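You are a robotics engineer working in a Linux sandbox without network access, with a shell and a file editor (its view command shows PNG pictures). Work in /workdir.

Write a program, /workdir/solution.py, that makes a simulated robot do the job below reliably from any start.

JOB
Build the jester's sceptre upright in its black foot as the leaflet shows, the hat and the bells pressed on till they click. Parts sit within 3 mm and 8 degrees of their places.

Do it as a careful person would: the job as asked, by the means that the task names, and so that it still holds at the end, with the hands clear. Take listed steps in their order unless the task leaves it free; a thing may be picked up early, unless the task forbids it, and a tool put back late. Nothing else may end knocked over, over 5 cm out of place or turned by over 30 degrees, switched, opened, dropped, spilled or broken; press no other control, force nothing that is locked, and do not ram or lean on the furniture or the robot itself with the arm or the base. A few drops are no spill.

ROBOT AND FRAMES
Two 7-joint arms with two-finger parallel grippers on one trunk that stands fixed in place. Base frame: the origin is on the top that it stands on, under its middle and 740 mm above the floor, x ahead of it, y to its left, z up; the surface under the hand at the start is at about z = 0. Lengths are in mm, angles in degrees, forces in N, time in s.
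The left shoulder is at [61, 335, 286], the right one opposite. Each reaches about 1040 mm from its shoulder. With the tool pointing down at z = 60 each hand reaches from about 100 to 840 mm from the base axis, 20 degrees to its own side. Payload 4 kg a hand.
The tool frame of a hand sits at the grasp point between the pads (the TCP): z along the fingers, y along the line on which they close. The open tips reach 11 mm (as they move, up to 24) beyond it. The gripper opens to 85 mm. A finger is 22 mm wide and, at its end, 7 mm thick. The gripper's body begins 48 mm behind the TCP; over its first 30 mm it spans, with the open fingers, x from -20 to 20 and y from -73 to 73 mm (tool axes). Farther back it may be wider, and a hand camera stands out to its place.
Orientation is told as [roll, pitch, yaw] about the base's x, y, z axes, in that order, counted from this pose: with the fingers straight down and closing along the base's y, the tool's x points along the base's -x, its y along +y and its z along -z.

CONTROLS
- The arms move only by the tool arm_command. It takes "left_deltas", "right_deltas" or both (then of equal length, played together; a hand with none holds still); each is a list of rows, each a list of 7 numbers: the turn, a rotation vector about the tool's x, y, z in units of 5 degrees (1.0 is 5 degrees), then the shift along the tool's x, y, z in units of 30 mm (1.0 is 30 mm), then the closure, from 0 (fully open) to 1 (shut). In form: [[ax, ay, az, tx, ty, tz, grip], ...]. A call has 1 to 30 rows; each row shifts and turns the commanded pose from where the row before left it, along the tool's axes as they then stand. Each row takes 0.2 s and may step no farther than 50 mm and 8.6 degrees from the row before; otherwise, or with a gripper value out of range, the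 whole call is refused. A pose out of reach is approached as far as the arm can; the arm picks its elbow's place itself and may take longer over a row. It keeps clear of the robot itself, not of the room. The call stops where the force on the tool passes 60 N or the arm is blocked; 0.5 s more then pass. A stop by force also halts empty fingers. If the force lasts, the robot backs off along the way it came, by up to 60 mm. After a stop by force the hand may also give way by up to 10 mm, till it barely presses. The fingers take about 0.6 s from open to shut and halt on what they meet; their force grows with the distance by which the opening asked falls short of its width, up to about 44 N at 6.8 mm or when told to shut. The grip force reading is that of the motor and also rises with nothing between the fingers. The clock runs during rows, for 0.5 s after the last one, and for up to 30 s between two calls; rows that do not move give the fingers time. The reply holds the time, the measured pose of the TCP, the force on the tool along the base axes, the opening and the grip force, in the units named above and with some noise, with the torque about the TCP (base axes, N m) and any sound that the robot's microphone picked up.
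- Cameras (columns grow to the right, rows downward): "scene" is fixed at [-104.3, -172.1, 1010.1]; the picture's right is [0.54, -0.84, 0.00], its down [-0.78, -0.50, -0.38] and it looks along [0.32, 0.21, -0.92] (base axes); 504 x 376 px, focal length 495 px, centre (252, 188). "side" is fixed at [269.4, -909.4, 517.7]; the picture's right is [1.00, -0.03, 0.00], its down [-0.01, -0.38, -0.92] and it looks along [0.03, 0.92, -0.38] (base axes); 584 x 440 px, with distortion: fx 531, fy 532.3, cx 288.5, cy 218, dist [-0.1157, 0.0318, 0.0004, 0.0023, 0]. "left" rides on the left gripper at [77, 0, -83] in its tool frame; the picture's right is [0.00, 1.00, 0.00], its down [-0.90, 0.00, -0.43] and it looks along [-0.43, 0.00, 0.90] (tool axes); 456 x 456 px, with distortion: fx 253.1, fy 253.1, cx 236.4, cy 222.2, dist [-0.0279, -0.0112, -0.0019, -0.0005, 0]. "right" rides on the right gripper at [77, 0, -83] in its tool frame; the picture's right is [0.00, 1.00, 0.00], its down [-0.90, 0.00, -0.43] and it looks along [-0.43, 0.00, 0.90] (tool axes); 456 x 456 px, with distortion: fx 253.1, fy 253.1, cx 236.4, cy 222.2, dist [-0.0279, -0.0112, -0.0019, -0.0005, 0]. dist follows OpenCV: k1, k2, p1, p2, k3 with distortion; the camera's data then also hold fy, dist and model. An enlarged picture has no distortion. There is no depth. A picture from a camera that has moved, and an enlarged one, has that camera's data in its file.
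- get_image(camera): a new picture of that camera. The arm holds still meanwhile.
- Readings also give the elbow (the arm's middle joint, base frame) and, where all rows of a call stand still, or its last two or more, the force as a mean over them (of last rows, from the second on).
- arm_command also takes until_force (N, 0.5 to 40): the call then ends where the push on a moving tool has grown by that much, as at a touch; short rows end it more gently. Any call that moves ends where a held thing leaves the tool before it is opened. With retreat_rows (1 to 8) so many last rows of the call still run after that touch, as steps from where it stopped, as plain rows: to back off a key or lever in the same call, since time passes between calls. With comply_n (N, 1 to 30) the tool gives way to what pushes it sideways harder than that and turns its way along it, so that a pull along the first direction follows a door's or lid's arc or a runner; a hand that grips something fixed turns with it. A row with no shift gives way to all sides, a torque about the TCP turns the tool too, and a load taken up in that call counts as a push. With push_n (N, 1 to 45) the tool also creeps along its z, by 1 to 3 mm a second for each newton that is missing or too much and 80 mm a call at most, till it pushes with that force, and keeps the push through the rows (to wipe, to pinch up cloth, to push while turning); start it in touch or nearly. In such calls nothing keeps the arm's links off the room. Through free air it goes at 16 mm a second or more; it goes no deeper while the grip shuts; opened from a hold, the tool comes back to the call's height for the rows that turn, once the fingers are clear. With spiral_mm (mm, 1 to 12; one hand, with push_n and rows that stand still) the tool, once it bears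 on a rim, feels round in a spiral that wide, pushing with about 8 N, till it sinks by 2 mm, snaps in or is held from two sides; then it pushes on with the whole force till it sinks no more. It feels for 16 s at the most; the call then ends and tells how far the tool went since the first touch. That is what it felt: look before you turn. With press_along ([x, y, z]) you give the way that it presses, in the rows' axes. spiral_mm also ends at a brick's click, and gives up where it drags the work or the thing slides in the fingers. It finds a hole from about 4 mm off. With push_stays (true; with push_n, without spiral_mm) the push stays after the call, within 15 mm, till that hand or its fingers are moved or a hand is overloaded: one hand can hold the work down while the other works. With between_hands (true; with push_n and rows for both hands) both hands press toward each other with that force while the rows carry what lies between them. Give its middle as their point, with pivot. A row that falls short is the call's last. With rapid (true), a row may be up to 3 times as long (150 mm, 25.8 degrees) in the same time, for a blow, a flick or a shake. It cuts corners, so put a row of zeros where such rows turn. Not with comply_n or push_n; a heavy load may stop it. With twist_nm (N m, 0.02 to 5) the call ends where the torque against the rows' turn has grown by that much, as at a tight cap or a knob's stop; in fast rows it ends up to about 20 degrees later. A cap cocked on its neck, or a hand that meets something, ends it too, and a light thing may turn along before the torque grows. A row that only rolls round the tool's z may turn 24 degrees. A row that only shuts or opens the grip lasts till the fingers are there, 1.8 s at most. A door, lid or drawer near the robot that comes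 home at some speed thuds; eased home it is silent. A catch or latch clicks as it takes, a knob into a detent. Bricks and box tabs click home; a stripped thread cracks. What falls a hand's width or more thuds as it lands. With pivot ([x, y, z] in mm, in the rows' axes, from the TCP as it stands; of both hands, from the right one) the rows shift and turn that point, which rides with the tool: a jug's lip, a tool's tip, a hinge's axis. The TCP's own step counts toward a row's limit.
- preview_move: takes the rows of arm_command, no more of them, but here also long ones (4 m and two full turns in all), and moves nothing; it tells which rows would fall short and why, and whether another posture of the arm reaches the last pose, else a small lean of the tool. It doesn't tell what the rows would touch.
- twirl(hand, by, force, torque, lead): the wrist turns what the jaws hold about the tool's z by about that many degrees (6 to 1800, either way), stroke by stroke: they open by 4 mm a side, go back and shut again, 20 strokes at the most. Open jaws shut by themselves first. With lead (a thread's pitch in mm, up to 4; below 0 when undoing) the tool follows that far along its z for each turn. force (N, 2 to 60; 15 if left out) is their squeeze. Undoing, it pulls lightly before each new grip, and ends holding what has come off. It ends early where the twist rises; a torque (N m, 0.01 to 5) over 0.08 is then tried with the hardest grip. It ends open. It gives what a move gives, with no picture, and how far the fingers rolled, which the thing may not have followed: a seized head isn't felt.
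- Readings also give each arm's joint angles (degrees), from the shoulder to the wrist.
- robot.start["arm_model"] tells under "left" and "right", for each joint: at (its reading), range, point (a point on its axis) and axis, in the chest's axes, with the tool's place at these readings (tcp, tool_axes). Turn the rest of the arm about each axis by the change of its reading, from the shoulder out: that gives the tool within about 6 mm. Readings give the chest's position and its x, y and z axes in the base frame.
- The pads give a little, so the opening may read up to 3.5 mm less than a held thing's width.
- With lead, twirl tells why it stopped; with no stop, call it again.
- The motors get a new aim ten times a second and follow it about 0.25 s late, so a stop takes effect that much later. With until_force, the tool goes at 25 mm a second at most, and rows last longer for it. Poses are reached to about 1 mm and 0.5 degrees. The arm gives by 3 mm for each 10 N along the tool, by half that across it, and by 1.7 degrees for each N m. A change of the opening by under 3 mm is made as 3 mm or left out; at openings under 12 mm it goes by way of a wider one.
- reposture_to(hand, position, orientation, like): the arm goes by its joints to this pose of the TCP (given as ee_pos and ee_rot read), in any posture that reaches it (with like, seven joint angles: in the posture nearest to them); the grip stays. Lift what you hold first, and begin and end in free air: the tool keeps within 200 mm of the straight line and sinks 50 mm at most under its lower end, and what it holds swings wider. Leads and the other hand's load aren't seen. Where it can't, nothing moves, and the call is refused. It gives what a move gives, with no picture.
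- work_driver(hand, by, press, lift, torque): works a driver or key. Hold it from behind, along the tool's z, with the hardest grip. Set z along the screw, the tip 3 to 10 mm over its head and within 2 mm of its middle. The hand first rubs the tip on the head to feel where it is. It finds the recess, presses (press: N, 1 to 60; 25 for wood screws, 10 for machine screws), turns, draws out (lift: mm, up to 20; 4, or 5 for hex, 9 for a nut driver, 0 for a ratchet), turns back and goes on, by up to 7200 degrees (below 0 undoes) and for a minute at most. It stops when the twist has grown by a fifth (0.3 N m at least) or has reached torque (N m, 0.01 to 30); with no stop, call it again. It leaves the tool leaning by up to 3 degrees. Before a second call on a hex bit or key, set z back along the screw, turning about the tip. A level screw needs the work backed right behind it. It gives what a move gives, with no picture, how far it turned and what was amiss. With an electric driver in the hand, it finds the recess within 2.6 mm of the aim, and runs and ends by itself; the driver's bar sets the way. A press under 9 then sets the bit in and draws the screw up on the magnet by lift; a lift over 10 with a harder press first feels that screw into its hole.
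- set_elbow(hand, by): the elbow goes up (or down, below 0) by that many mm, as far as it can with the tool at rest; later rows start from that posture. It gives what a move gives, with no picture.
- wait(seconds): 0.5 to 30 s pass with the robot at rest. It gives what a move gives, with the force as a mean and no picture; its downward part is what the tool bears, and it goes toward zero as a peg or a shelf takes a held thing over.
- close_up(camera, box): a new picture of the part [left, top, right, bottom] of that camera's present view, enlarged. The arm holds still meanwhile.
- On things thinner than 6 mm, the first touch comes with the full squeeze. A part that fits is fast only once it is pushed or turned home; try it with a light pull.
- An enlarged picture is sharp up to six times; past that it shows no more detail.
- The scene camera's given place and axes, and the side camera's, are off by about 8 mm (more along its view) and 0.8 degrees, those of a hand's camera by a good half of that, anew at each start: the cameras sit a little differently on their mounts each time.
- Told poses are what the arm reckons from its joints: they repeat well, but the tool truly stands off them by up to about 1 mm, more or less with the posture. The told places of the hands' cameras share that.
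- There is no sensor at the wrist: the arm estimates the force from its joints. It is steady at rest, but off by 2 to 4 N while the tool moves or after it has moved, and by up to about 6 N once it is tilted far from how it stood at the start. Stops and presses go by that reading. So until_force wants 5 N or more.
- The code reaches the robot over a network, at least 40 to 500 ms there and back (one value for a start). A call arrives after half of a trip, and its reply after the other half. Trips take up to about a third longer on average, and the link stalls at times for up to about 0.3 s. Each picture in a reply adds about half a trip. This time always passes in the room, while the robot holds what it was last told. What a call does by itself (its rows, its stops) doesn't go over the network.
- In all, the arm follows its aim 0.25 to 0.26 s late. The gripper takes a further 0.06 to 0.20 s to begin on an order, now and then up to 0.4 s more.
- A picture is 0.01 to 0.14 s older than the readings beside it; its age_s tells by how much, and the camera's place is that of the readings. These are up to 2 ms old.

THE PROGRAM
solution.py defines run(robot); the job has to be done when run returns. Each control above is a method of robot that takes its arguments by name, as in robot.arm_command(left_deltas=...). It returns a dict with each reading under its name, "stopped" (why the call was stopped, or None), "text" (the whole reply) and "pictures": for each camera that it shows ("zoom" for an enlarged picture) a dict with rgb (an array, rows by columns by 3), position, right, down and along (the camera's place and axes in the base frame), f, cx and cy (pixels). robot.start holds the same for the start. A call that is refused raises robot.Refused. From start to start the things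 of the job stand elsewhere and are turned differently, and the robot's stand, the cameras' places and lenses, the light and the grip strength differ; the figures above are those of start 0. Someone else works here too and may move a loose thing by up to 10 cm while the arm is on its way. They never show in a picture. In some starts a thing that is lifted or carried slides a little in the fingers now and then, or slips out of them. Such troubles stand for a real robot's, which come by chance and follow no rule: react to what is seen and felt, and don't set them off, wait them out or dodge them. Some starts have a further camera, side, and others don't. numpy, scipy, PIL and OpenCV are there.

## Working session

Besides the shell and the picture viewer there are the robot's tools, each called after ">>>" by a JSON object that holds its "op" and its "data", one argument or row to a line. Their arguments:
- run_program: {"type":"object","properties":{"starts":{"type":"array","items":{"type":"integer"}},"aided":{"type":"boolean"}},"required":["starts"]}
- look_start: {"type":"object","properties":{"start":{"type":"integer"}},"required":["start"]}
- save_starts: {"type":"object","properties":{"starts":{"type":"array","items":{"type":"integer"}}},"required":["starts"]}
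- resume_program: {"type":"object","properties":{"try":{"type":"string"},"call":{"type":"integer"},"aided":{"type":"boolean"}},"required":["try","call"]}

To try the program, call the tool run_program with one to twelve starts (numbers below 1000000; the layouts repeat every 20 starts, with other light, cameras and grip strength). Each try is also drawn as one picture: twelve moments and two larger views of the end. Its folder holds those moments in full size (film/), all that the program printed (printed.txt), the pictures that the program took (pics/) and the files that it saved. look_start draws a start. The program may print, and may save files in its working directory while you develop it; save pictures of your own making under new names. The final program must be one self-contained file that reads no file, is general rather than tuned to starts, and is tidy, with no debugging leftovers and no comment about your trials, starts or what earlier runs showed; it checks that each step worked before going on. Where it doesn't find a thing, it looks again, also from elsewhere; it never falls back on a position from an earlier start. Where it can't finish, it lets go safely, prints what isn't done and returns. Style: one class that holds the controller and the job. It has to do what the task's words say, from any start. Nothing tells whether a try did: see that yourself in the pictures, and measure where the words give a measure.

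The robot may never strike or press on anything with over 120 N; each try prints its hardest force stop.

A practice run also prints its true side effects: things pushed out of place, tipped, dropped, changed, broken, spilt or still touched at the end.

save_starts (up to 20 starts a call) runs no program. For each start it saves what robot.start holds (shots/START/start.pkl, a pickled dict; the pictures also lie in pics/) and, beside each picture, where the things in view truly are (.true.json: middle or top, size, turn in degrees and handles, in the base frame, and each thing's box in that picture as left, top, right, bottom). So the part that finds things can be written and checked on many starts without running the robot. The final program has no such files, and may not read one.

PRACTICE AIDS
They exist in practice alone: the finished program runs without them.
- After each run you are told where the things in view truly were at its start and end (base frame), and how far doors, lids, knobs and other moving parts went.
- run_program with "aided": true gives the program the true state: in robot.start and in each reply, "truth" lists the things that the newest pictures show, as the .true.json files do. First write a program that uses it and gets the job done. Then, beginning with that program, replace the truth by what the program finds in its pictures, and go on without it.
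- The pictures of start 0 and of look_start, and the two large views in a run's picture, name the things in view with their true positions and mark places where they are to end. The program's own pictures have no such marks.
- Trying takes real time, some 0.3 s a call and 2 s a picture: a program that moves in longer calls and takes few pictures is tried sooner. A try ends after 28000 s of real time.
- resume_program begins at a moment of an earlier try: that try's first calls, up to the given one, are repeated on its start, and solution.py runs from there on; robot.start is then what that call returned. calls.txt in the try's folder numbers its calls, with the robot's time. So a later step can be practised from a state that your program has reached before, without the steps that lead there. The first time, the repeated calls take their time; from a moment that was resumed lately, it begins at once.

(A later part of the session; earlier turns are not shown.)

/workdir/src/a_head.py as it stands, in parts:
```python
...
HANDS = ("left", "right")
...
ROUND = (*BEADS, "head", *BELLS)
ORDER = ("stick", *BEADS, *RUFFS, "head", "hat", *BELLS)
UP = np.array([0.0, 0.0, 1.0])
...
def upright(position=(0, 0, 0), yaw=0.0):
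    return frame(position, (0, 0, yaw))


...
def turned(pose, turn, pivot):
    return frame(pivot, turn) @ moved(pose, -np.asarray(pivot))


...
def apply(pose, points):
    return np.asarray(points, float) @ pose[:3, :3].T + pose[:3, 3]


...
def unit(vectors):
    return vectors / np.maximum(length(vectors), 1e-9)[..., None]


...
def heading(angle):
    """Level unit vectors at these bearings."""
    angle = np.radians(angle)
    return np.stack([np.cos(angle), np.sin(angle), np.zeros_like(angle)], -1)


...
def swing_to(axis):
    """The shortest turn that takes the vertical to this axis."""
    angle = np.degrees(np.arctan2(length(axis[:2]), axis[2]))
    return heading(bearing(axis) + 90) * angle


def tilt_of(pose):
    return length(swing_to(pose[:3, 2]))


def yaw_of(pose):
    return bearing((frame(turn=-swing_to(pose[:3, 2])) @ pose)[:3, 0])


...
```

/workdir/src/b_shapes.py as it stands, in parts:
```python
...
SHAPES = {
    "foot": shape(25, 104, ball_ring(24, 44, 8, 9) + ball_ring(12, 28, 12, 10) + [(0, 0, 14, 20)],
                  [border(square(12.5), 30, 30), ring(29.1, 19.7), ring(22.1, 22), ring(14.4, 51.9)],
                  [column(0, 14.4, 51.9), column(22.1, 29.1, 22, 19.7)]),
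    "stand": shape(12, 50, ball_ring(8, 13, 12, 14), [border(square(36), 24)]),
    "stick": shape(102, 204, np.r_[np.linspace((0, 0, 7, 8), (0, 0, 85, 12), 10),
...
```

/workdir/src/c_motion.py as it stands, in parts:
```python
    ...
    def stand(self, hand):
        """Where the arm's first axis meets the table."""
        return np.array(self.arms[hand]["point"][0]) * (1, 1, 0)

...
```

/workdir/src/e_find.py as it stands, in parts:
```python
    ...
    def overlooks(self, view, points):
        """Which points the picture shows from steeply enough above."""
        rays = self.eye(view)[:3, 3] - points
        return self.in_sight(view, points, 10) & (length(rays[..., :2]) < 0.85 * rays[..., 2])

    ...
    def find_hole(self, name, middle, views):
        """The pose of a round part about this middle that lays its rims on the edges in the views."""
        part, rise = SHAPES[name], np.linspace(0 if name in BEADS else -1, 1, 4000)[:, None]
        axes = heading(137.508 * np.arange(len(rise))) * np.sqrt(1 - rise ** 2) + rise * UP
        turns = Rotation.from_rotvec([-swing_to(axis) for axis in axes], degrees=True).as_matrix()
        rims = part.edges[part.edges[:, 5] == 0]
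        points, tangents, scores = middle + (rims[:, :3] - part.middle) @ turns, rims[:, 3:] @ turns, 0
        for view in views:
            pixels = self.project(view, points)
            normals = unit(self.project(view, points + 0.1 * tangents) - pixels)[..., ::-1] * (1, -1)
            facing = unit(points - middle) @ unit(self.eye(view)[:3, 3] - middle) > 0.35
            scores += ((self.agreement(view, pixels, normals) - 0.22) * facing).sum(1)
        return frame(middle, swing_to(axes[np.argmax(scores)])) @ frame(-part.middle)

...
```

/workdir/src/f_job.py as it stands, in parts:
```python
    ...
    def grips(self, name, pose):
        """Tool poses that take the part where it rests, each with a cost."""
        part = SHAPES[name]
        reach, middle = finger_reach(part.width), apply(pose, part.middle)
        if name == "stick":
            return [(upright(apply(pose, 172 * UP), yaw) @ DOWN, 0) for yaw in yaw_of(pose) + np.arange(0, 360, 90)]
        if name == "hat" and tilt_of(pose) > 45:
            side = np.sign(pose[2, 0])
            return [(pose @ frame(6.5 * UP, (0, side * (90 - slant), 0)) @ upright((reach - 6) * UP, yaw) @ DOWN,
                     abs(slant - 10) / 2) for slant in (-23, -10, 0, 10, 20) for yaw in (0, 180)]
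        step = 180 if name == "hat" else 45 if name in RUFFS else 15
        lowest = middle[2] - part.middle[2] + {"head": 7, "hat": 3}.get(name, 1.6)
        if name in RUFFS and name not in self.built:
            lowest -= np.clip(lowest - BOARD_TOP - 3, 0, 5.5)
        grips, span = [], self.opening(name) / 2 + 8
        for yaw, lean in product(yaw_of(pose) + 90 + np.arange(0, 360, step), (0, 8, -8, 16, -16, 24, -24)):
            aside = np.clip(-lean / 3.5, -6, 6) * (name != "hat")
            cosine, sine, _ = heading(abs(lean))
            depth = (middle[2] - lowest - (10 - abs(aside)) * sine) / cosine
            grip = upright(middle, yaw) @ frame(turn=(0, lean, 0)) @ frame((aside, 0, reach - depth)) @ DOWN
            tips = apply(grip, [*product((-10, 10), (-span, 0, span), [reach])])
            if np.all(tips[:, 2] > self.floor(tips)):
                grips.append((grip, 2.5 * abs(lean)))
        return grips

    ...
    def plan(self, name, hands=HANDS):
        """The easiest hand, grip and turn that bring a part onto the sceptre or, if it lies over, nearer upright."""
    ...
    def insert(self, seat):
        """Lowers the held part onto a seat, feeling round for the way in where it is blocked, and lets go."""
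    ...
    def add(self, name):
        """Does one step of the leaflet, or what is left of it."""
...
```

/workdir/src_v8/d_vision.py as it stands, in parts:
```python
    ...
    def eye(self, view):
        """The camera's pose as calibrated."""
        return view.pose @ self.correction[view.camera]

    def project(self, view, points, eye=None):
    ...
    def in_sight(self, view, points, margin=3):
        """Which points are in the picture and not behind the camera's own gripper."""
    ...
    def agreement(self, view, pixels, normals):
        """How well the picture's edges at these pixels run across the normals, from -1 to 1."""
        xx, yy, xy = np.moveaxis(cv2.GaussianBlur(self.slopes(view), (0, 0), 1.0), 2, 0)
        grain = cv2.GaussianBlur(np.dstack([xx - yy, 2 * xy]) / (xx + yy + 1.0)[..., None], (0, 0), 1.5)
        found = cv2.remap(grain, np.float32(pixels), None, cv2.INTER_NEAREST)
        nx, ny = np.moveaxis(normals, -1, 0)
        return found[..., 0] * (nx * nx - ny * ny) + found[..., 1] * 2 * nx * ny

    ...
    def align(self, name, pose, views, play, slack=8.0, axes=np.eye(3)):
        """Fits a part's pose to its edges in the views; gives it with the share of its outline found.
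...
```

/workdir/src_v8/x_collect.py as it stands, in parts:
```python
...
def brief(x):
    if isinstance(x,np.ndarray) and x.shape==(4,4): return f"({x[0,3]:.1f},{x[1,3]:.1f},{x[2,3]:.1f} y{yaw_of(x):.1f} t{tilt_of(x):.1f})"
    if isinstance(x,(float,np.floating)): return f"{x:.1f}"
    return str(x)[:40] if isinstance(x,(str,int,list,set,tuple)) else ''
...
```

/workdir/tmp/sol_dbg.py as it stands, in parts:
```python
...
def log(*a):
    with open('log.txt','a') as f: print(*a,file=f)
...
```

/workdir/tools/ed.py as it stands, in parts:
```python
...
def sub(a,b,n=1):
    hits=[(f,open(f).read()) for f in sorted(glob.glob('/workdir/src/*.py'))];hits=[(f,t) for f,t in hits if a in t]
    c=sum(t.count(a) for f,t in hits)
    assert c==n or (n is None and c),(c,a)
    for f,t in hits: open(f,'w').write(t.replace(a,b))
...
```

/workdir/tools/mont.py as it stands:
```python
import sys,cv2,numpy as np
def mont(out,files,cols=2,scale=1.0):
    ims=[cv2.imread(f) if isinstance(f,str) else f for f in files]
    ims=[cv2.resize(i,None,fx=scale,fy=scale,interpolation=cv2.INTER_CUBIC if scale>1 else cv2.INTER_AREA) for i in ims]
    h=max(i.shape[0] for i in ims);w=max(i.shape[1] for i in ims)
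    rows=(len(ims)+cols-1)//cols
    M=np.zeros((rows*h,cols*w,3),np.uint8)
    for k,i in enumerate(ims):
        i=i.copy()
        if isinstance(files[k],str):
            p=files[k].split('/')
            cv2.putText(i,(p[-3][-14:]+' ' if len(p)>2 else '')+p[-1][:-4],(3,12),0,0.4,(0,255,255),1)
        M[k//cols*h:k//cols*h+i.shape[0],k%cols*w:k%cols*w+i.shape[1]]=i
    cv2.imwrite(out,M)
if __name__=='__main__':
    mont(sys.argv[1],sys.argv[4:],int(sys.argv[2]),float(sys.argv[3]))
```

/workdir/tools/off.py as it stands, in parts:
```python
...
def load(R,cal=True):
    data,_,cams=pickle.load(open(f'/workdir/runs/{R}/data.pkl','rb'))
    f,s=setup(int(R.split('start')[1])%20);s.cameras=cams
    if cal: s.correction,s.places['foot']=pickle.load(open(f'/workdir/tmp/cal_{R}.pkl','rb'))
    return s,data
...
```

View /workdir/tmp/a.png

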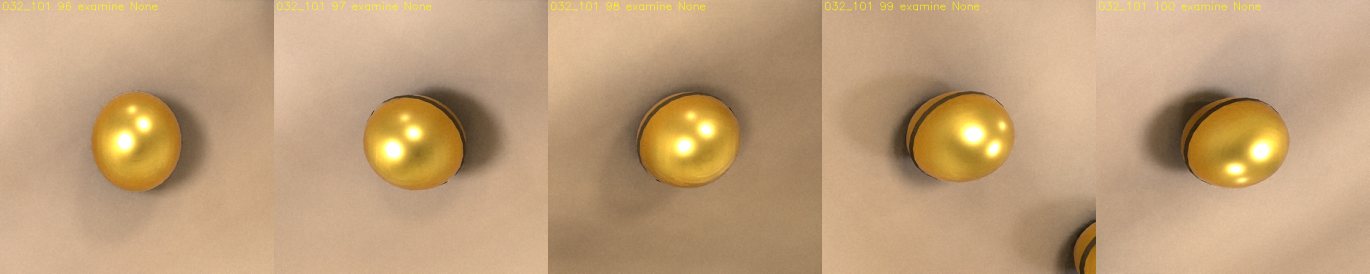

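```bash
cd /workdir && cat src/b_shapes.py src/d_vision.py
```

```text
def ring(z, radius, y=0.0):
    """Points and tangents along a level circle."""
    angles = np.linspace(0, 360, int(np.clip(7 * radius, 24, 110)), endpoint=False)
    return np.c_[radius * heading(angles) + (0, y, z), heading(angles + 90)]


def border(corners, z, count=10):
    """Points and tangents along a level polygon."""
    corners = np.c_[corners, np.full(len(corners), z)]
    sides = np.roll(corners, -1, 0) - corners
    return np.concatenate([np.c_[corners + share * sides, unit(sides)] for share in np.linspace(0.12, 0.88, count)])


def star(outer, inner):
    return (np.tile([outer, inner], 8)[:, None] * heading(np.arange(16) * 22.5))[:, :2]


def square(side):
    return np.array([(1, 1), (-1, 1), (-1, -1), (1, -1)]) * side / 2


def column(low, high, radius, top_radius=None, y=0.0):
    return np.array([0, y, low]), np.array([0, y, high]), radius, top_radius or radius


def ball_ring(count, radius, z, size):
    return [(*(radius * heading(angle) + z * UP), size) for angle in np.arange(count) * 360 / count]


def shape(middle, size, balls, edges, cones=(), globes=(), prisms=(), width=None):
    """A part as cones, cut globes and prisms with its sharp edges, and balls that enclose it."""
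    return SimpleNamespace(middle=middle * UP, size=size, width=width, balls=np.array(balls, float),
                           edges=np.concatenate(edges), cones=cones, globes=globes, prisms=prisms)


def ruff_shape(outer, inner):
    corners = star(outer, inner)
    return shape(3.5, 2 * outer, ball_ring(8, outer - 5, 3.5, 5) + ball_ring(6, inner - 7, 3.5, 7),
                 [border(corners, 7), border(corners, 0), ring(7, 4.3), ring(0, 4.3)],
                 prisms=[(corners, 0, 7)], width=2 * outer)


def mask_edges():
    """Points and tangents along the mask that is painted on the head."""
    around = heading(np.linspace(0, 360, 15))[:, :2]
    rim = np.concatenate([np.linspace(a, b, 12, endpoint=False) for a, b in zip(MASK, MASK[1:])])
    lines = []
    for curve, side in product((rim, (26, 9.5) + around * (11.5, 7), (26, 10) + around * (4.3, 5.5)), (-1, 1)):
        level, rise, _ = heading(curve[:, 1]).T[..., None]
        points = 21.8 * (level * heading(180 + side * curve[:, 0]) + rise * UP) + 19 * UP
        lines.append(np.c_[points, unit(np.gradient(points, axis=0))])
    return np.concatenate(lines)


def hat_shape():
    cones = [column(1, 14, 17.9), column(14, 18, 17.9, 14.9), column(14, 26, 10, 6.7), column(26, 39.3, 6.7, 4.2)]
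    edges = [ring(0, 16.8), ring(1, 17.9), ring(14, 17.9), ring(18, 14.9), ring(0, 4.2)]
    balls = ball_ring(8, 10, 9, 9) + [(0, 0, 28, 8)]
    for _, y, z in PEGS:
        cones += [column(z - 4.7, z, 4.9, y=y), column(z, z + 4.3, 2.2, y=y)]
        edges += [ring(z, 4.9, y), ring(z, 2.2, y), ring(z + 4.3, 2.2, y)]
        balls.append((0, y, z - 1, 7))
    for side in (-1, 1):
        spine = np.array([(7, 18.4, 9), (20, 26.1, 6.4), (38, 31.5, 4)]) * (side, 1, 1)
        cones += [(np.r_[0, a[:2]], np.r_[0, b[:2]], a[2], b[2]) for a, b in zip(spine, spine[1:])]
        balls += [(0, 17 * side, 24, 8), (0, 29 * side, 29, 7)]
    return shape(20, 96, balls, edges, cones, width=36)


def spot(colour, z, inner, outer):
    """Marks of a round patch: one ring that shows the colour and one round it that does not."""
    circle = heading(np.arange(0, 360, 30))
    return [(colour, 1, inner * circle + z * UP), (colour, -1, outer * circle + z * UP)]


MOUNT = frame((77, 0, -83.4), (0, -25.5, 0)) @ upright(yaw=90)
MASK = [(0, 17.5), (68, 31), (52, 0)]
PEGS = np.array([(0, 0, 44.0), (0, 40, 39.0), (0, -40, 39.0)])
PEG_LENGTH = 5.4
STICK_LENGTH = 204.0
FOOT_HEIGHT = 30.0
SOCKET_FLOOR = 10.0
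SEATS = {"green bead": 90.0, "yellow bead": 105.6, "red bead": 121.4, "lilac ruff": 137.3,
         "pink ruff": 144.3, "head": 151.2, "hat": 191.0}
TIP_EDGES = [ring(188, 4), ring(202.6, 3), ring(204.2, 2.05)]
TIP_CONES = [column(170, 188, 4), column(188, 202.6, 3)]
SHAPES = {
    "foot": shape(25, 104, ball_ring(24, 44, 8, 9) + ball_ring(12, 28, 12, 10) + [(0, 0, 14, 20)],
                  [border(square(12.5), 30, 30), ring(29.1, 19.7), ring(22.1, 22), ring(14.4, 51.9)],
                  [column(0, 14.4, 51.9), column(22.1, 29.1, 22, 19.7)]),
    "stand": shape(12, 50, ball_ring(8, 13, 12, 14), [border(square(36), 24)]),
    "stick": shape(102, 204, np.r_[np.linspace((0, 0, 7, 8), (0, 0, 85, 12), 10),
                                   np.linspace((0, 0, 95, 5), (0, 0, 200, 5), 16)],
                   [ring(20, 9), ring(90, 11), ring(90, 4), *TIP_EDGES],
                   [column(20, 85, 9), column(85, 90, 11), column(90, 170, 4), *TIP_CONES], width=8),
    "tip": shape(196, 40, [(0, 0, 196, 9)], TIP_EDGES, TIP_CONES),
    "handle": shape(150, 110, [(0, 0, 0, 9), (0, 0, 90, 11)], [ring(20, 9), ring(90, 11), ring(90, 4)],
                    [column(20, 85, 9), column(85, 90, 11), column(90, 140, 4)]),
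    "tenon": shape(1, 40, [(0, 0, 0, 9)], [border(square(11.8), 1.2, 40)], [column(20, 40, 9)],
                   prisms=[(square(11.8), 1.2, 20)]),
    "lilac ruff": ruff_shape(29.1, 19.2),
    "pink ruff": ruff_shape(23.1, 15.25),
    "head": shape(19, 44, [(0, 0, 19, 22)], [ring(38, 4.45), ring(0, 4.45), mask_edges()],
                  globes=[(19.1, 21.85, 0, 38)], width=44),
    "hat": hat_shape(),
    **dict.fromkeys(BEADS, shape(8, 26, [(0, 0, 8, 13)], [ring(z, r) for z in (0, 16) for r in (4.45, 10.25)],
                                 globes=[(8, 12.9, 0, 16)], width=26)),
    **dict.fromkeys(BELLS, shape(7, 17, [(0, 0, 7, 8.5)],
                                 [ring(0, 4.6), ring(0, 2.5), ring(6.15, 8.4), ring(7.35, 8.4)],
                                 globes=[(7, 8.4, 0, 16)], width=17)),
}
SHAPES.update({f"ball of {name}": shape(part.middle[2], part.size, part.balls, [np.empty((0, 6))],
                                        globes=[(*part.globes[0][:2], -99, 99)])
               for name, part in SHAPES.items() if name in ROUND})
MARKS = {
    "foot": [("black", 0.3, ring(18, 44)[::6, :3]), ("black", 0.1, ring(25, 20)[::12, :3]),
             ("wood", 0.6, ring(5, 66)[::5, :3])],
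    "stick": spot("purple", 90, 8, 17),
    "lilac ruff": spot("purple", 7, 15, 35),
    "pink ruff": spot("pink", 7, 12, 29),
    "head": spot("white", 23, 14, 30),
    "hat": [("gold", 0.25, ring(8, 12)[::7, :3]), ("gold", 0.15, np.linspace((0, 0, 28), (0, 0, 40), 5)),
            ("purple", 0.3, np.linspace((0, 18, 25), (0, 38, 32), 8)),
            ("green", 0.3, np.linspace((0, -18, 25), (0, -38, 32), 8))],
    "green bead": spot("green", 9, 10, 19),
    "red bead": spot("red", 9, 10, 19),
    "yellow bead": spot("gold", 9, 11, 19),
    **dict.fromkeys(BELLS, spot("gold", 8, 5, 12.5)),
}


def resting_poses(name):
    """The ways in which a part may rest over a point of the board."""
    if name == "hat":
        ways = np.eye(4), frame(22.2 * UP, (0, 113.5, 0)), frame(22.2 * UP, (0, -113.5, 0))
        return [[upright(yaw=yaw) @ way for yaw in range(0, 360, 8)] for way in ways]
    return [[frame((8 if name in RUFFS else 4 if name == "stick" else 0) * UP)]]


def is_inside(part, points):
    """Which points, in the part's frame, lie within its body."""
    inside, z = np.zeros(points.shape[:-1], bool), points[..., 2]
    for a, b, first, last in part.cones:
        along, height = (points - a) @ unit(b - a), length(b - a)
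        aside = length(points - a - along[..., None] * unit(b - a))
        inside |= (along > 0.05) & (along < height - 0.05) & (aside < first + (last - first) * along / height - 0.1)
    for middle, radius, low, high in part.globes:
        inside |= (length(points - middle * UP) < radius - 0.05) & (z > low + 0.05) & (z < high - 0.05)
    for corners, low, high in part.prisms:
        sector = ((bearing(points) - bearing(corners[0])) // (360 / len(corners))).astype(int) % len(corners)
        side, offset = (np.roll(corners, -1, 0) - corners)[sector], points[..., :2] - corners[sector]
        depth = (side[..., 0] * offset[..., 1] - side[..., 1] * offset[..., 0]) / length(side)
        inside |= (depth > 0.1) & (z > low + 0.05) & (z < high - 0.05)
    return inside


def outline(part, eye):
    """Points and tangents of the edges and contours seen from this place, in the part's frame."""
    lines = [part.edges]
    for a, b, first, last in part.cones:
        axis = unit(b - a)
        aside = eye - a - (eye - a) @ axis * axis
        facing = (first + (last - first) * (eye - a) @ axis / length(b - a)) / max(length(aside), 1e-6)
        for side in (-1, 1) if abs(facing) < 0.97 else ():
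            out = facing * unit(aside) + side * np.sqrt(1 - facing ** 2) * np.cross(axis, unit(aside))
            start, run = a + first * out, b - a + (last - first) * out
            count = int(np.clip(length(np.cross(run, unit(eye - a))), 1, 20))
            shares = (np.arange(count) + 0.5) / count
            lines.append(np.c_[start + np.outer(shares, run), np.tile(unit(run), (count, 1))])
    for middle, radius, low, high in part.globes:
        sight = eye - middle * UP
        forward = radius ** 2 / length(sight)
        circle, facing = ring(forward, np.sqrt(radius ** 2 - forward ** 2)), frame(middle * UP, swing_to(sight))
        circle = np.c_[apply(facing, circle[:, :3]), circle[:, 3:] @ facing[:3, :3].T]
        lines.append(circle[(circle[:, 2] > low) & (circle[:, 2] < high)])
    lines = np.concatenate(lines)
    steps = np.r_[0.7, 1.5, np.arange(2.5, part.size, 2.0)]
    rays = lines[:, None, :3] + steps[:, None] * unit(eye - lines[:, :3])[:, None]
    return lines[~is_inside(part, rays).any(1)]


class SceptreBuilder:
    """Drives both arms and their cameras through the leaflet's steps."""

    def __init__(self, robot):
        self.robot = robot
        self.reply = robot.start
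        self.arms = robot.start["arm_model"]
        self.offset = {hand: np.zeros(3) for hand in HANDS}
        self.aim = {hand: self.tool(hand) for hand in HANDS}
        self.closure = dict.fromkeys(HANDS, 0.0)
        self.cameras = {name: self.view(name, robot.start["pictures"][name]) for name in HANDS}
        self.correction = {name: np.eye(4) for name in self.cameras}
        self.cast_votes = {name: np.zeros((101, 101)) for name in self.cameras}
        self.calibrated = set()
        self.board = None
        self.places = {}
        self.built = []
        self.finished = []
        self.upset = set()
        self.held = None
        self.at_work = None
        self.clicked = False
        self.setbacks = {hand: [] for hand in HANDS}
        self.dice = np.random.default_rng(0)


    # ---- Pictures ----

    def view(self, camera, picture):
        """A picture with its camera's told pose and lens, and the tool's pose at that moment."""
        pose = frame(picture["position"])
        axes = np.transpose([picture[key] for key in ("right", "down", "along")])
        pose[:3, :3] = Rotation.from_matrix(axes).as_matrix()
        tool = pose @ inverse(MOUNT)
        change = (tool - self.tool(camera))[:3, 3]
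        self.offset[camera] += change
        self.aim[camera] = moved(self.aim[camera], change)
        return SimpleNamespace(
            camera=camera, rgb=picture["rgb"], pose=pose, tool=tool, gap=self.gap(camera), slopes=None, colours=None,
            focal=np.array([picture["f"], picture.get("fy", picture["f"])]),
            centre=np.array([picture["cx"], picture["cy"]]) - 0.5,
            lens=np.array(picture.get("dist", np.zeros(5))), size=np.array(picture["rgb"].shape[1::-1]))

    def eye(self, view):
        """The camera's pose as calibrated."""
        return view.pose @ self.correction[view.camera]

    def project(self, view, points, eye=None):
        local = apply(inverse(self.eye(view) if eye is None else eye), points)
        x, y = np.moveaxis(np.clip(local[..., :2] / np.maximum(local[..., 2:], 1), -1.3, 1.3), -1, 0)
        k1, k2, p1, p2, k3 = view.lens
        r2 = x * x + y * y
        radial = 1 + r2 * (k1 + r2 * (k2 + r2 * k3))
        return np.stack([x * radial + 2 * p1 * x * y + p2 * (r2 + 2 * x * x),
                         y * radial + 2 * p2 * x * y + p1 * (r2 + 2 * y * y)], -1) * view.focal + view.centre

    def in_sight(self, view, points, margin=3):
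        """Which points are in the picture and not behind the camera's own gripper."""
        pixels = self.project(view, points)
        seen = np.all((pixels > margin) & (pixels < view.size - 1 - margin), -1)
        origin = apply(inverse(view.tool), self.eye(view)[:3, 3])
        rays = apply(inverse(view.tool), points) - origin + 1e-9
        for low, high in gripper_boxes(view.gap)[:9]:
            a, b = (low - 0.5 - origin) / rays, (high + 0.5 - origin) / rays
            enter, leave = np.minimum(a, b).max(-1), np.maximum(a, b).min(-1)
            seen &= (enter > leave) | (enter > 1) | (leave < 0)
        return seen

    def picture(self, camera):
        picture = self.robot.get_image(camera=camera)["pictures"][camera]
        return self.view(camera, picture)

    def close_up(self, camera, points, margin):
        """An enlarged picture of these points with so many mm round them."""
        whole, points = self.cameras[camera], np.atleast_2d(points)
        eye = self.tool(camera) @ MOUNT @ self.correction[camera]
        pixels = self.project(whole, points, eye)
        half = np.ptp(pixels, axis=0).max() / 2 + margin * whole.focal[0] / apply(inverse(eye), points)[:, 2].min()
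        half = np.clip(half, whole.size.min() / 12, whole.size.min() / 2 - 1)
        middle = np.clip((pixels.min(0) + pixels.max(0)) / 2, half, whole.size - half)
        reply = self.robot.close_up(camera=camera, box=[int(v) for v in (*(middle - half), *(middle + half))])
        return self.view(camera, reply["pictures"]["zoom"])

    def picture_of(self, camera, name, pose, margin=12):
        balls = self.balls(name, pose)
        return self.close_up(camera, balls[:, :3], balls[:, 3].max() + margin)

    def look_at(self, hand, point, away, span=25.0, like=None):
        """Brings a hand's camera about so far away from a point, to see it and a span round it."""
        eye, mount = point + away, MOUNT @ self.correction[hand]
        limit = np.tan(np.radians(40) - np.arctan(span / length(away)))
        start = yaw_of((self.aim[hand] if like is None else like) @ DOWN)
        sideways = heading(bearing(eye - self.stand(hand)) - 90)
        shifts = [np.zeros(3), 70 * UP, *(way * heading(angle) + rise * UP for angle in range(0, 360, 60)
                                          for way, rise in ((35, 0), (75, 0), (75, 90)))]
        poses, costs = [], []
        for lean, turn in product((0, 15, -15), range(-180, 180, 15)):
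            pose = frame(turn=lean * sideways) @ upright(yaw=start + turn) @ DOWN
            camera = pose @ mount
            for shift in shifts:
                x, y, z = (point - eye - shift) @ camera[:3, :3]
                if abs(x) < limit * z and -limit * z < y < 0.06 * z:
                    poses.append(moved(pose, eye + shift - camera[:3, 3]))
                    costs.append(abs(turn) / 10 + abs(lean) * 2 + length(shift))
        self.travel(hand, self.easiest(hand, poses, costs))

    # ---- Fitting a part's outline to pictures ----

    @staticmethod
    def slopes(view):
        """The picture's colour gradients as a structure tensor (xx, yy, xy)."""
        if view.slopes is None:
            rgb = view.rgb.astype(np.float32)
            lab = cv2.cvtColor(rgb / max(np.percentile(rgb, 97) * 1.3, 150, rgb.max()), cv2.COLOR_RGB2Lab)
            lab = cv2.GaussianBlur(lab * np.float32([1, 1.6, 1.6]), (0, 0), 1.1)
            dx, dy = (cv2.Sobel(lab, cv2.CV_32F, 1 - k, k, scale=1 / 8) for k in (0, 1))
            view.slopes = np.dstack([(dx * dx).sum(2), (dy * dy).sum(2), (dx * dy).sum(2)])
        return view.slopes

    def trace(self, view, name, pose):
        """The part's visible outline: points in its own frame, their pixels and the normals there."""
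        lines = outline(SHAPES[name], apply(inverse(pose), self.eye(view)[:3, 3]))
        lines = lines[self.in_sight(view, apply(pose, lines[:, :3]))]
        pixels = self.project(view, apply(pose, lines[:, :3]))
        along = unit(self.project(view, apply(pose, lines[:, :3] + 0.1 * lines[:, 3:])) - pixels)
        return lines[:, :3], pixels, along[:, ::-1] * (1, -1)

    def agreement(self, view, pixels, normals):
        """How well the picture's edges at these pixels run across the normals, from -1 to 1."""
        xx, yy, xy = np.moveaxis(cv2.GaussianBlur(self.slopes(view), (0, 0), 1.0), 2, 0)
        grain = cv2.GaussianBlur(np.dstack([xx - yy, 2 * xy]) / (xx + yy + 1.0)[..., None], (0, 0), 1.5)
        found = cv2.remap(grain, np.float32(pixels), None, cv2.INTER_NEAREST)
        nx, ny = np.moveaxis(normals, -1, 0)
        return found[..., 0] * (nx * nx - ny * ny) + found[..., 1] * 2 * nx * ny

    def best_shift(self, view, pixels, normals, reach):
        """The shift in pixels that lays an outline on the most edges that run its way."""
        steps = np.arange(-int(reach / 2), int(reach / 2) + 1) * 2
        shifts = np.stack(np.meshgrid(steps, steps), -1).reshape(-1, 2)
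        scores = self.agreement(view, shifts[:, None] + pixels, normals).sum(1)
        return shifts[np.argmax(scores * (1 - 0.1 * (length(shifts) / reach) ** 2))]

    def nearest_edges(self, view, pixels, normals, reach):
        """How far along its normal each outline point finds an edge, and how clear that is (0 to 1)."""
        steps = np.arange(-reach - 1, reach + 2)
        spots = np.float32(pixels[:, None] + steps[:, None] * normals[:, None])
        xx, yy, xy = np.moveaxis(cv2.remap(self.slopes(view), spots, None, cv2.INTER_LINEAR), 2, 0)
        nx, ny = normals.T[..., None]
        across = nx * nx * xx + ny * ny * yy + 2 * nx * ny * xy
        strength = np.sqrt(np.maximum(across - 2 * (xx + yy - across), 0))
        before, here, after = strength[:, :-2], strength[:, 1:-1], strength[:, 2:]
        clarity = here ** 2 / (here ** 2 + 1.0) * (here > before) * (here >= after)
        offset = steps[1:-1] + 0.5 * (after - before) / np.maximum(2 * here - before - after, 1e-6)
        best = np.argmax(clarity * np.exp(-0.5 * (steps[1:-1] / reach) ** 2), 1)
        pick = np.arange(len(pixels)), best
        return np.clip(offset[pick], -reach, reach), clarity[pick]

    def align(self, name, pose, views, play, slack=8.0, axes=np.eye(3)):
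        """Fits a part's pose to its edges in the views; gives it with the share of its outline found.

        play is how far the pose may be off along and about the three axes, slack how far to search.
        """
        start, middle = pose, apply(pose, SHAPES[name].middle)
        spread, state, score = np.maximum(play, 1e-4), np.zeros(6), 0.0

        def unpack(values):
            shift, turn = np.reshape(values * spread, (2, 3)) @ axes.T
            return moved(turned(start, turn, middle), shift)

        def misses(values):
            placed = unpack(values)
            return np.concatenate([((self.project(view, apply(placed, points)) - goals) * normals).sum(1)
                                   for view, points, goals, normals, _ in matches])

        for reach in (0, 10, 6, 4, 3, 2):
            matches = []
            for view in views:
                points, pixels, normals = self.trace(view, name, pose)
                if len(points) < 10:
                    continue
                if reach:
                    offsets, clarity = self.nearest_edges(view, pixels, normals, reach)
                    goals = pixels + offsets[:, None] * normals
                else:
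                    scale = view.focal[0] / length(middle - self.eye(view)[:3, 3])
                    goals = pixels + self.best_shift(view, pixels, normals, np.clip(slack * scale, 2, 120))
                    clarity = np.ones(len(points))
                matches.append((view, points, goals, normals, clarity))
            if not matches:
                return start, 0.0
            clarity = np.concatenate([match[4] for match in matches])
            for _ in range(4):
                miss = misses(state)
                slope = np.transpose([(misses(state + nudge) - miss) / nudge.max() for nudge in np.diag(0.01 / spread)])
                weight = 0.2 * clarity / (1 + (miss / (0.4 * reach or 100)) ** 2) ** 2 / (reach or 20)
                state -= np.linalg.solve(slope.T * weight @ slope + np.eye(6), slope.T @ (weight * miss) + state)
            score = np.mean((clarity > 0.25) & (np.abs(misses(state)) < 1.3))
            pose = unpack(state)
        return pose, score

    def align_turned(self, name, pose, turns, *fit):
        """The best of several fits, begun with the part turned about its hole by each of these angles."""
        fits = [self.align(name, pose @ upright(yaw=turn), *fit) for turn in turns]
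        return fits[np.argmax([score - abs(turn) / 1000 for (_, score), turn in zip(fits, turns)])]

    def align_from(self, name, starts, *fit):
        """The best of the fits begun at each of these poses."""
        return max((self.align(name, start, *fit) for start in starts), key=lambda found: found[1])

    def align_foot(self, view):
        """Fits the foot to the picture of a camera that may sit well off its told place, most along its view."""
        starts = [moved(self.places["foot"], depth * view.pose[:3, 2]) for depth in fan(28, 7)]
        pose, _ = self.align_from("foot", starts, [view], (9, 9, 5, 0.5, 0.5, 3), 30)
        return self.align("foot", pose, [view], (9, 9, 5, 0, 0, 3), 0)

    def calibrate(self, hand):
        """Finds how the hand's camera really sits, and the foot's place, from five views round the foot."""
        socket, sightings = frame(FOOT_HEIGHT * UP), []
        middle = (self.places["foot"] @ socket)[:3, 3]
        for turn, aside, height in ((90, 0, 270), (90, 70, 155), (180, 0, 155), (270, 70, 155), (270, 0, 270),
                                    (225, 40, 215), (180, 0, 270), (135, 40, 215)):
            yaw = bearing(middle - self.stand(hand)) + turn
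            self.look_at(hand, middle, height * UP - aside * heading(yaw), like=upright(yaw=yaw) @ DOWN)
            view = self.picture_of(hand, "foot", self.places["foot"])
            pose, score = self.align_foot(view)
            if score > 0.5:
                sightings.append((view.pose, inverse(self.eye(view)) @ pose @ socket))
            if len(sightings) == 5:
                break
        if len(sightings) < 3:
            raise RuntimeError(f"the {hand} camera does not see the foot")

        def unpack(values):
            return frame(values[:3], values[3:6]), upright((*values[6:8], BOARD_TOP), values[8])

        def misses(values):
            correction, foot = unpack(values)
            errors = np.array([inverse(foot @ socket) @ camera @ correction @ seen for camera, seen in sightings])
            return np.r_[(errors[:, :3, 3] / (0.4, 0.4, 0.7)).ravel(), (turn_of(errors) / (1, 1, 0.3)).ravel(),
                         values[:3] / 5, values[3:6] / 0.3]

        best = optimize.least_squares(misses, np.r_[np.zeros(6), self.places["foot"][:2, 3], 0], loss="soft_l1")
        self.correction[hand], self.places["foot"] = unpack(best.x)
        self.calibrated.add(hand)
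```

```bash
cd /workdir && cat tools/off.py | head -40; grep -c "fit ball of bell" runs/*/log.txt | grep -v ":0"
```

```text
import os
exec(''.join(open(f'/workdir/src/{n}.py').read() for n in 'a_head b_shapes c_motion d_vision e_find f_job x_collect'.split() if os.path.exists(f'/workdir/src/{n}.py')));exec(open('/workdir/tools/fake.py').read())
import sys;sys.path.insert(0,'/workdir/tools')
from mont import mont
np.set_printoptions(suppress=True,precision=2,linewidth=200)
RUNS=['009_start0']+[f'010_start{i}' for i in(1,2,3)]+[f'011_start{i}' for i in(5,7,9,11,12,13)]
def load(R,cal=True):
    data,_,cams=pickle.load(open(f'/workdir/runs/{R}/data.pkl','rb'))
    f,s=setup(int(R.split('start')[1])%20);s.cameras=cams
    if cal: s.correction,s.places['foot']=pickle.load(open(f'/workdir/tmp/cal_{R}.pkl','rb'))
    return s,data
def draw(s,v,items,label='',size=456):
    k=size/v.rgb.shape[1];im=v.rgb[...,::-1].astype(np.float32);im=np.clip(im*min(2,220/np.percentile(im,99)),0,255).astype(np.uint8)
    im=cv2.resize(im,None,fx=k,fy=k,interpolation=cv2.INTER_CUBIC)
    for n,P in items:
        for p in s.trace(v,n,P)[1]: cv2.circle(im,tuple(int(x) for x in np.round(((p+.5)*k-.5)*8)),7,(255,255,0),-1,cv2.LINE_AA,3)
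    cv2.putText(im,label,(3,13),0,.45,(0,255,255),1);return im
def profile(items,rs,zs):
    """edge evidence for level circles over (z, r); items: (builder, view, pose)"""
    E=np.zeros((len(zs),len(rs)));a=np.arange(0,360,4.)
    for s,v,P in items:
        S=s.slopes(v)
        for i,z in enumerate(zs):
            pts=rs[:,None,None]*heading(a)+z*UP
            px=s.project(v,apply(P,pts));t=unit(s.project(v,apply(P,pts+.1*heading(a+90)))-px)
            xx,yy,xy=np.moveaxis(cv2.remap(S,np.float32(px),None,cv2.INTER_LINEAR),2,0)
            ac=t[...,1]**2*xx+t[...,0]**2*yy-2*t[...,0]*t[...,1]*xy
            E[i]+=np.sqrt(np.sqrt(np.maximum(ac-2*(xx+yy-ac),0))).mean(1)
    return E/len(items)
def peaks(E,rs,zs,n=10):
    m=(E==ndimage.maximum_filter(E,(9,5)));i,j=np.nonzero(m);o=np.argsort(-E[i,j])[:n]
    return [(f'z{zs[i[k]]:.1f} r{rs[j[k]]:.2f} {E[i[k],j[k]]:.2f}') for k in o]
runs/018_start3/log.txt:6
runs/020_start3/log.txt:6
runs/021_start3/log.txt:116
runs/023_start13/log.txt:2
runs/023_start14/log.txt:2
runs/023_start15/log.txt:12
runs/023_start16/log.txt:2
runs/023_start17/log.txt:20
runs/028_start128/log.txt:8
runs/032_start101/log.txt:6
runs/032_start103/log.txt:6
runs/032_start104/log.txt:6
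runs/032_start139/log.txt:12
runs/032_start146/log.txt:2
```

```bash
cd /workdir && export OMP_NUM_THREADS=1 OPENBLAS_NUM_THREADS=1 && cat > tmp/h0.py <<'EOF'
exec(open('/workdir/tools/off.py').read())
import re,glob
cases=[]
for R in '018_start3 020_start3 021_start3 023_start13 023_start14 023_start15 023_start16 023_start17 032_start101 032_start103 032_start104 032_start139 032_start146'.split():
    L=open(f'runs/{R}/log.txt').read().split('\n');s,data=load(R,False);done=set();first=None
    for i,l in enumerate(L):
        m=re.match(r'\s+fit (bell \d) (\d+)',l)
        if m: first=int(m[2])
        m=re.match(r'\s+fit ball of (bell \d) (\d+)',l)
        if m and m[2] not in done:
            done.add(m[2]);last=int(m[2]);views=[data[k][2] for k in range(first,last+1)]
            T=re.search(r'T(\d+)',L[i+2])
            if not T: continue
            for v in views: v.slopes=None
            s.correction=data[last][5];pose=data[last][4][m[1]]
            for _ in range(2): pose,sc=s.align('ball of bell 1',pose,views,(5,5,6,0,0,0),9)
            for v in views: v.slopes=None
            cases.append((R,last,int(T[1]),views,data[last][5],apply(pose,SHAPES['bell 1'].middle)))
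pickle.dump(cases,open('tmp/bellcases.pkl','wb'));print(len(cases))
EOF
python3 tmp/h0.py && cat > tmp/h1.py <<'EOF'
exec(open('/workdir/tools/off.py').read())
s,_=load('032_start146',False);n='bell 1';last=None
for R,k,T,views,corr,mid in sorted(pickle.load(open('tmp/bellcases.pkl','rb')),key=lambda c:c[2]):
    if (R,T)==last and R.startswith('021'): continue
    last=R,T
    s.correction=corr;p=s.find_hole(n,mid,views);q=turned(p,180*p[:3,0],mid)
    a,sa=s.align(n,p,views,(1,1,1,3,3,3),0);b,sb=s.align(n,q,views,(1,1,1,3,3,3),0)
    print(R,k,len(views),'T',T,f'| {tilt_of(a):.0f} {sa:.2f} | {tilt_of(b):.0f} {sb:.2f}','WRONG'*int(abs(tilt_of(a)-T)>20),'WRONG2'*int(abs(tilt_of(a if sa>sb else b)-T)>20))
EOF
python3 tmp/h1.py
```

```text
99
021_start3 66 5 T 0 | 1 0.53 | 178 0.39  
023_start13 124 5 T 0 | 3 0.56 | 176 0.39  
023_start14 134 5 T 0 | 1 0.75 | 177 0.52  
023_start15 145 5 T 0 | 1 0.48 | 178 0.36  
023_start15 163 5 T 0 | 5 0.44 | 176 0.32  
023_start15 180 5 T 0 | 4 0.41 | 176 0.32  
023_start16 124 5 T 0 | 4 0.61 | 175 0.45  
023_start17 151 5 T 0 | 2 0.64 | 176 0.45  
023_start17 159 5 T 0 | 2 0.66 | 177 0.48  
023_start17 187 5 T 0 | 1 0.58 | 179 0.42  
032_start101 100 5 T 0 | 177 0.44 | 0 0.59 WRONG 
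032_start101 114 5 T 0 | 3 0.57 | 175 0.43  
032_start103 161 5 T 0 | 1 0.46 | 178 0.35  
032_start104 136 5 T 0 | 1 0.59 | 178 0.41  
032_start146 110 5 T 0 | 1 0.71 | 178 0.49  
023_start17 144 5 T 43 | 47 0.49 | 135 0.36  
023_start17 180 5 T 43 | 43 0.49 | 139 0.36  
023_start15 173 5 T 44 | 45 0.45 | 137 0.32  
032_start104 129 5 T 44 | 42 0.49 | 138 0.34  
021_start3 59 5 T 61 | 65 0.35 | 117 0.30  
032_start101 107 5 T 61 | 63 0.52 | 118 0.41  
032_start103 154 5 T 61 | 63 0.46 | 118 0.34  
023_start15 138 5 T 78 | 80 0.42 | 103 0.34  
018_start3 49 5 T 100 | 102 0.33 | 80 0.33  
020_start3 50 5 T 103 | 106 0.35 | 76 0.35  WRONG2
021_start3 33 5 T 103 | 105 0.50 | 78 0.50  
023_start17 137 5 T 103 | 103 0.41 | 79 0.41  
023_start17 173 5 T 103 | 106 0.45 | 78 0.46  WRONG2
032_start104 122 4 T 103 | 105 0.47 | 77 0.43  
018_start3 55 5 T 120 | 118 0.39 | 64 0.41  WRONG2
020_start3 62 5 T 120 | 122 0.49 | 60 0.56  WRONG2
021_start3 52 5 T 120 | 122 0.44 | 60 0.46  WRONG2
032_start103 147 5 T 124 | 126 0.44 | 55 0.46  WRONG2
032_start139 114 5 T 124 | 124 0.42 | 57 0.44  WRONG2
032_start139 121 5 T 124 | 125 0.56 | 57 0.56  WRONG2
032_start139 128 5 T 124 | 125 0.52 | 58 0.56  WRONG2
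032_start139 135 5 T 124 | 125 0.40 | 57 0.42  WRONG2
032_start139 142 5 T 124 | 125 0.44 | 53 0.37  
032_start139 148 5 T 124 | 126 0.58 | 57 0.69  WRONG2
023_start15 131 5 T 136 | 138 0.40 | 44 0.52  WRONG2
018_start3 61 5 T 152 | 153 0.34 | 27 0.36  WRONG2
020_start3 56 5 T 152 | 154 0.45 | 29 0.54  WRONG2
021_start3 80 5 T 152 | 152 0.36 | 25 0.35  
023_start17 166 5 T 152 | 152 0.46 | 29 0.51  WRONG2
023_start17 124 5 T 169 | 171 0.49 | 10 0.63  WRONG2
023_start17 130 5 T 169 | 169 0.40 | 11 0.53  WRONG2
```

```bash
cd /workdir && export OMP_NUM_THREADS=1 OPENBLAS_NUM_THREADS=1 && cat > tmp/h2.py <<'EOF'
exec(open('/workdir/tools/off.py').read())
s,_=load('032_start146',False);name='bell 1';last=None
TH=[.14,.18,.22,.26,.3,.34,.38,.42];out=[]
for R,k,T,views,corr,middle in sorted(pickle.load(open('tmp/bellcases.pkl','rb')),key=lambda c:c[2]):
    if (R,T)==last and R.startswith('021'): continue
    last=R,T;self=s
    s.correction=corr
    part, rise = SHAPES[name], np.linspace(-1, 1, 4000)[:, None]
    axes = heading(137.508 * np.arange(len(rise))) * np.sqrt(1 - rise ** 2) + rise * UP
    turns = Rotation.from_rotvec([-swing_to(axis) for axis in axes], degrees=True).as_matrix()
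    rims = part.edges[part.edges[:, 5] == 0]
    points, tangents, A,N = middle + (rims[:, :3] - part.middle) @ turns, rims[:, 3:] @ turns, 0,0
    for view in views:
        pixels = self.project(view, points)
        normals = unit(self.project(view, points + 0.1 * tangents) - pixels)[..., ::-1] * (1, -1)
        facing = unit(points - middle) @ unit(self.eye(view)[:3, 3] - middle) > 0.35
        A += (self.agreement(view, pixels, normals) * facing).sum(1);N+=facing.sum(1)
    tilt=np.degrees(np.arccos(rise[:,0]));ok=abs(tilt-T)<12
    m=[(A-t*N)[ok].max()-(A-t*N)[abs(tilt-T)>20].max() for t in TH];out.append((T,*m))
out=np.array(out);print(TH)
for lo,hi in((0,1),(1,90),(90,130),(130,181)):
    o=out[(out[:,0]>=lo)&(out[:,0]<hi),1:];print(lo,hi,len(o),'min',o.min(0).round(0),'median',np.median(o,0).round(0))
EOF
python3 tmp/h2.py
```

```text
[0.14, 0.18, 0.22, 0.26, 0.3, 0.34, 0.38, 0.42]
0 1 15 min [-27. -15.  -4.   7.  19.  26.  26.  26.] median [10. 21. 32. 32. 38. 39. 39. 38.]
1 90 8 min [ 6. 14. 20. 26. 32. 38. 44. 51.] median [18. 27. 34. 41. 48. 55. 61. 63.]
90 130 16 min [ 16.  14.   9.   3.  -3.  -9. -15. -21.] median [45. 41. 37. 33. 28. 22. 18. 13.]
130 181 7 min [ 53.  44.  36.  27.  19.   9.  -1. -11.] median [73. 63. 54. 43. 33. 22. 12.  1.]
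```

```bash
cd /workdir && export OMP_NUM_THREADS=1 OPENBLAS_NUM_THREADS=1 && cat tools/ed.py && python3 - <<'EOF'
import sys;sys.path.insert(0,'tools')
from ed import *
sub("normals) - 0.22) * facing","normals) - 0.26) * facing")
sub("""        for yaw, lean in product(yaw_of(pose) + 90 + np.arange(0, 360, step), (0, 8, -8, 16, -16, 24, -24)):
            aside = np.clip(-lean / 3.5, -6, 6) * (name != "hat")
""","""        ways = [(lean, np.clip(-lean / 3.5, -6, 6) * (name != "hat")) for lean in (0, 8, -8, 16, -16, 24, -24)]
        if name in ROUND and name in self.upset:
            ways += [(0, 7), (0, -7)]
        for yaw, (lean, aside) in product(yaw_of(pose) + 90 + np.arange(0, 360, step), ways):
""")
sub("""(-span, 0, span), [reach])])""","""(-span, 0, span), (reach, reach - 5, reach - 9))])""")
sub("""grips.append((grip, 2.5 * abs(lean)))""","""grips.append((grip, max(2.5 * abs(lean), 6 * abs(aside))))""")
EOF
cat > tmp/h3.py <<'EOF'
exec(open('/workdir/tools/off.py').read())
s,data=load('032_start102',False)
p=np.array([54,173,7.])
ims=[]
for k,d in enumerate(data):
    if k>100 and d[0] in('survey','park') and k<125:
        s.correction=d[5];v=d[2];print(k,d[0],v.camera,s.eye(v)[:3,3].round(),s.in_sight(v,p[None],10),s.overlooks(v,p[None]),s.project(v,p).round())
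d=data[-1];s.places=dict(d[4]);s.board=apply(s.places['foot'],(45,0,-11));s.built=list(ORDER[:9]);s.upset={'bell 2'};s.at_work='left'
s.places['bell 2']=upright((54,173,0))
print(s.stand('left'))
for h in HANDS:
    s.at_work=HANDS[h=='left']
    try: pl=s.plan('bell 2',[h]);print(h,pl.cost,brief(pl.grip))
    except Exception as e: print(h,e)
EOF
python3 tmp/h3.py
```

```text
import re,glob
def sub(a,b,n=1):
    hits=[(f,open(f).read()) for f in sorted(glob.glob('/workdir/src/*.py'))];hits=[(f,t) for f,t in hits if a in t]
    c=sum(t.count(a) for f,t in hits)
    assert c==n or (n is None and c),(c,a)
    for f,t in hits: open(f,'w').write(t.replace(a,b))
def method(name,new):
    "replace a whole method of the class"
    for f in sorted(glob.glob('/workdir/src/[b-f]*.py')):
        t=open(f).read();m=re.search(r'^    def %s\(.*?(?=^\n*(    def |    @|    # ----|def )|\Z)'%name,t,re.S|re.M)
        if m: open(f,'w').write(t[:m.start()]+new.strip('\n')+'\n'+t[m.end():]);return
    raise KeyError(name)
102 park left [ 270. -203.  203.] [False] [False] [235. 429.]
103 park left [ 270. -203.  203.] [False] [False] [ 228. 2201.]
104 park left [ 324. -148.  170.] [False] [False] [-1752.  -948.]
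105 survey left [ 344. -163.  401.] [False] [False] [ 20. 600.]
106 survey left [345. 117. 403.] [False] [False] [261. 516.]
107 survey left [404. -22. 400.] [False] [False] [160. 599.]
108 survey left [ 255. -223.  401.] [False] [False] [ 25. 603.]
109 survey left [255. 178. 400.] [False] [False] [337. 406.]
110 survey left [224. -22. 401.] [False] [False] [165. 481.]
111 survey left [ 405. -242.  402.] [False] [False] [ 87. 701.]
112 survey left [405. 198. 400.] [False] [False] [420. 523.]
113 survey left [345. 358. 400.] [False] [False] [557. 418.]
114 survey left [115.  97. 401.] [ True] [ True] [206. 332.]
115 survey left [ 115. -142.  401.] [False] [False] [ -1. 468.]
116 survey left [ 284. -372.  402.] [False] [False] [ 55. 734.]
117 survey left [214. 477. 402.] [False] [False] [555. 424.]
118 survey left [425. 477. 401.] [False] [False] [515. 602.]
119 survey left [ 343. -163.  401.] [False] [False] [ 22. 598.]
120 survey left [344. 117. 401.] [False] [False] [263. 516.]
121 survey left [404. -23. 401.] [False] [False] [160. 599.]
122 survey left [ 255. -222.  400.] [False] [False] [ 22. 603.]
123 survey left [255. 179. 400.] [False] [False] [337. 407.]
124 survey left [225. -22. 401.] [False] [False] [165. 480.]
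[ 60. 330.  -0.]
left 73.70740149039037 (55.4,170.5,28.2 y120.0 t156.0)
right 6.75 (54.0,173.0,26.2 y-135.0 t180.0)
```

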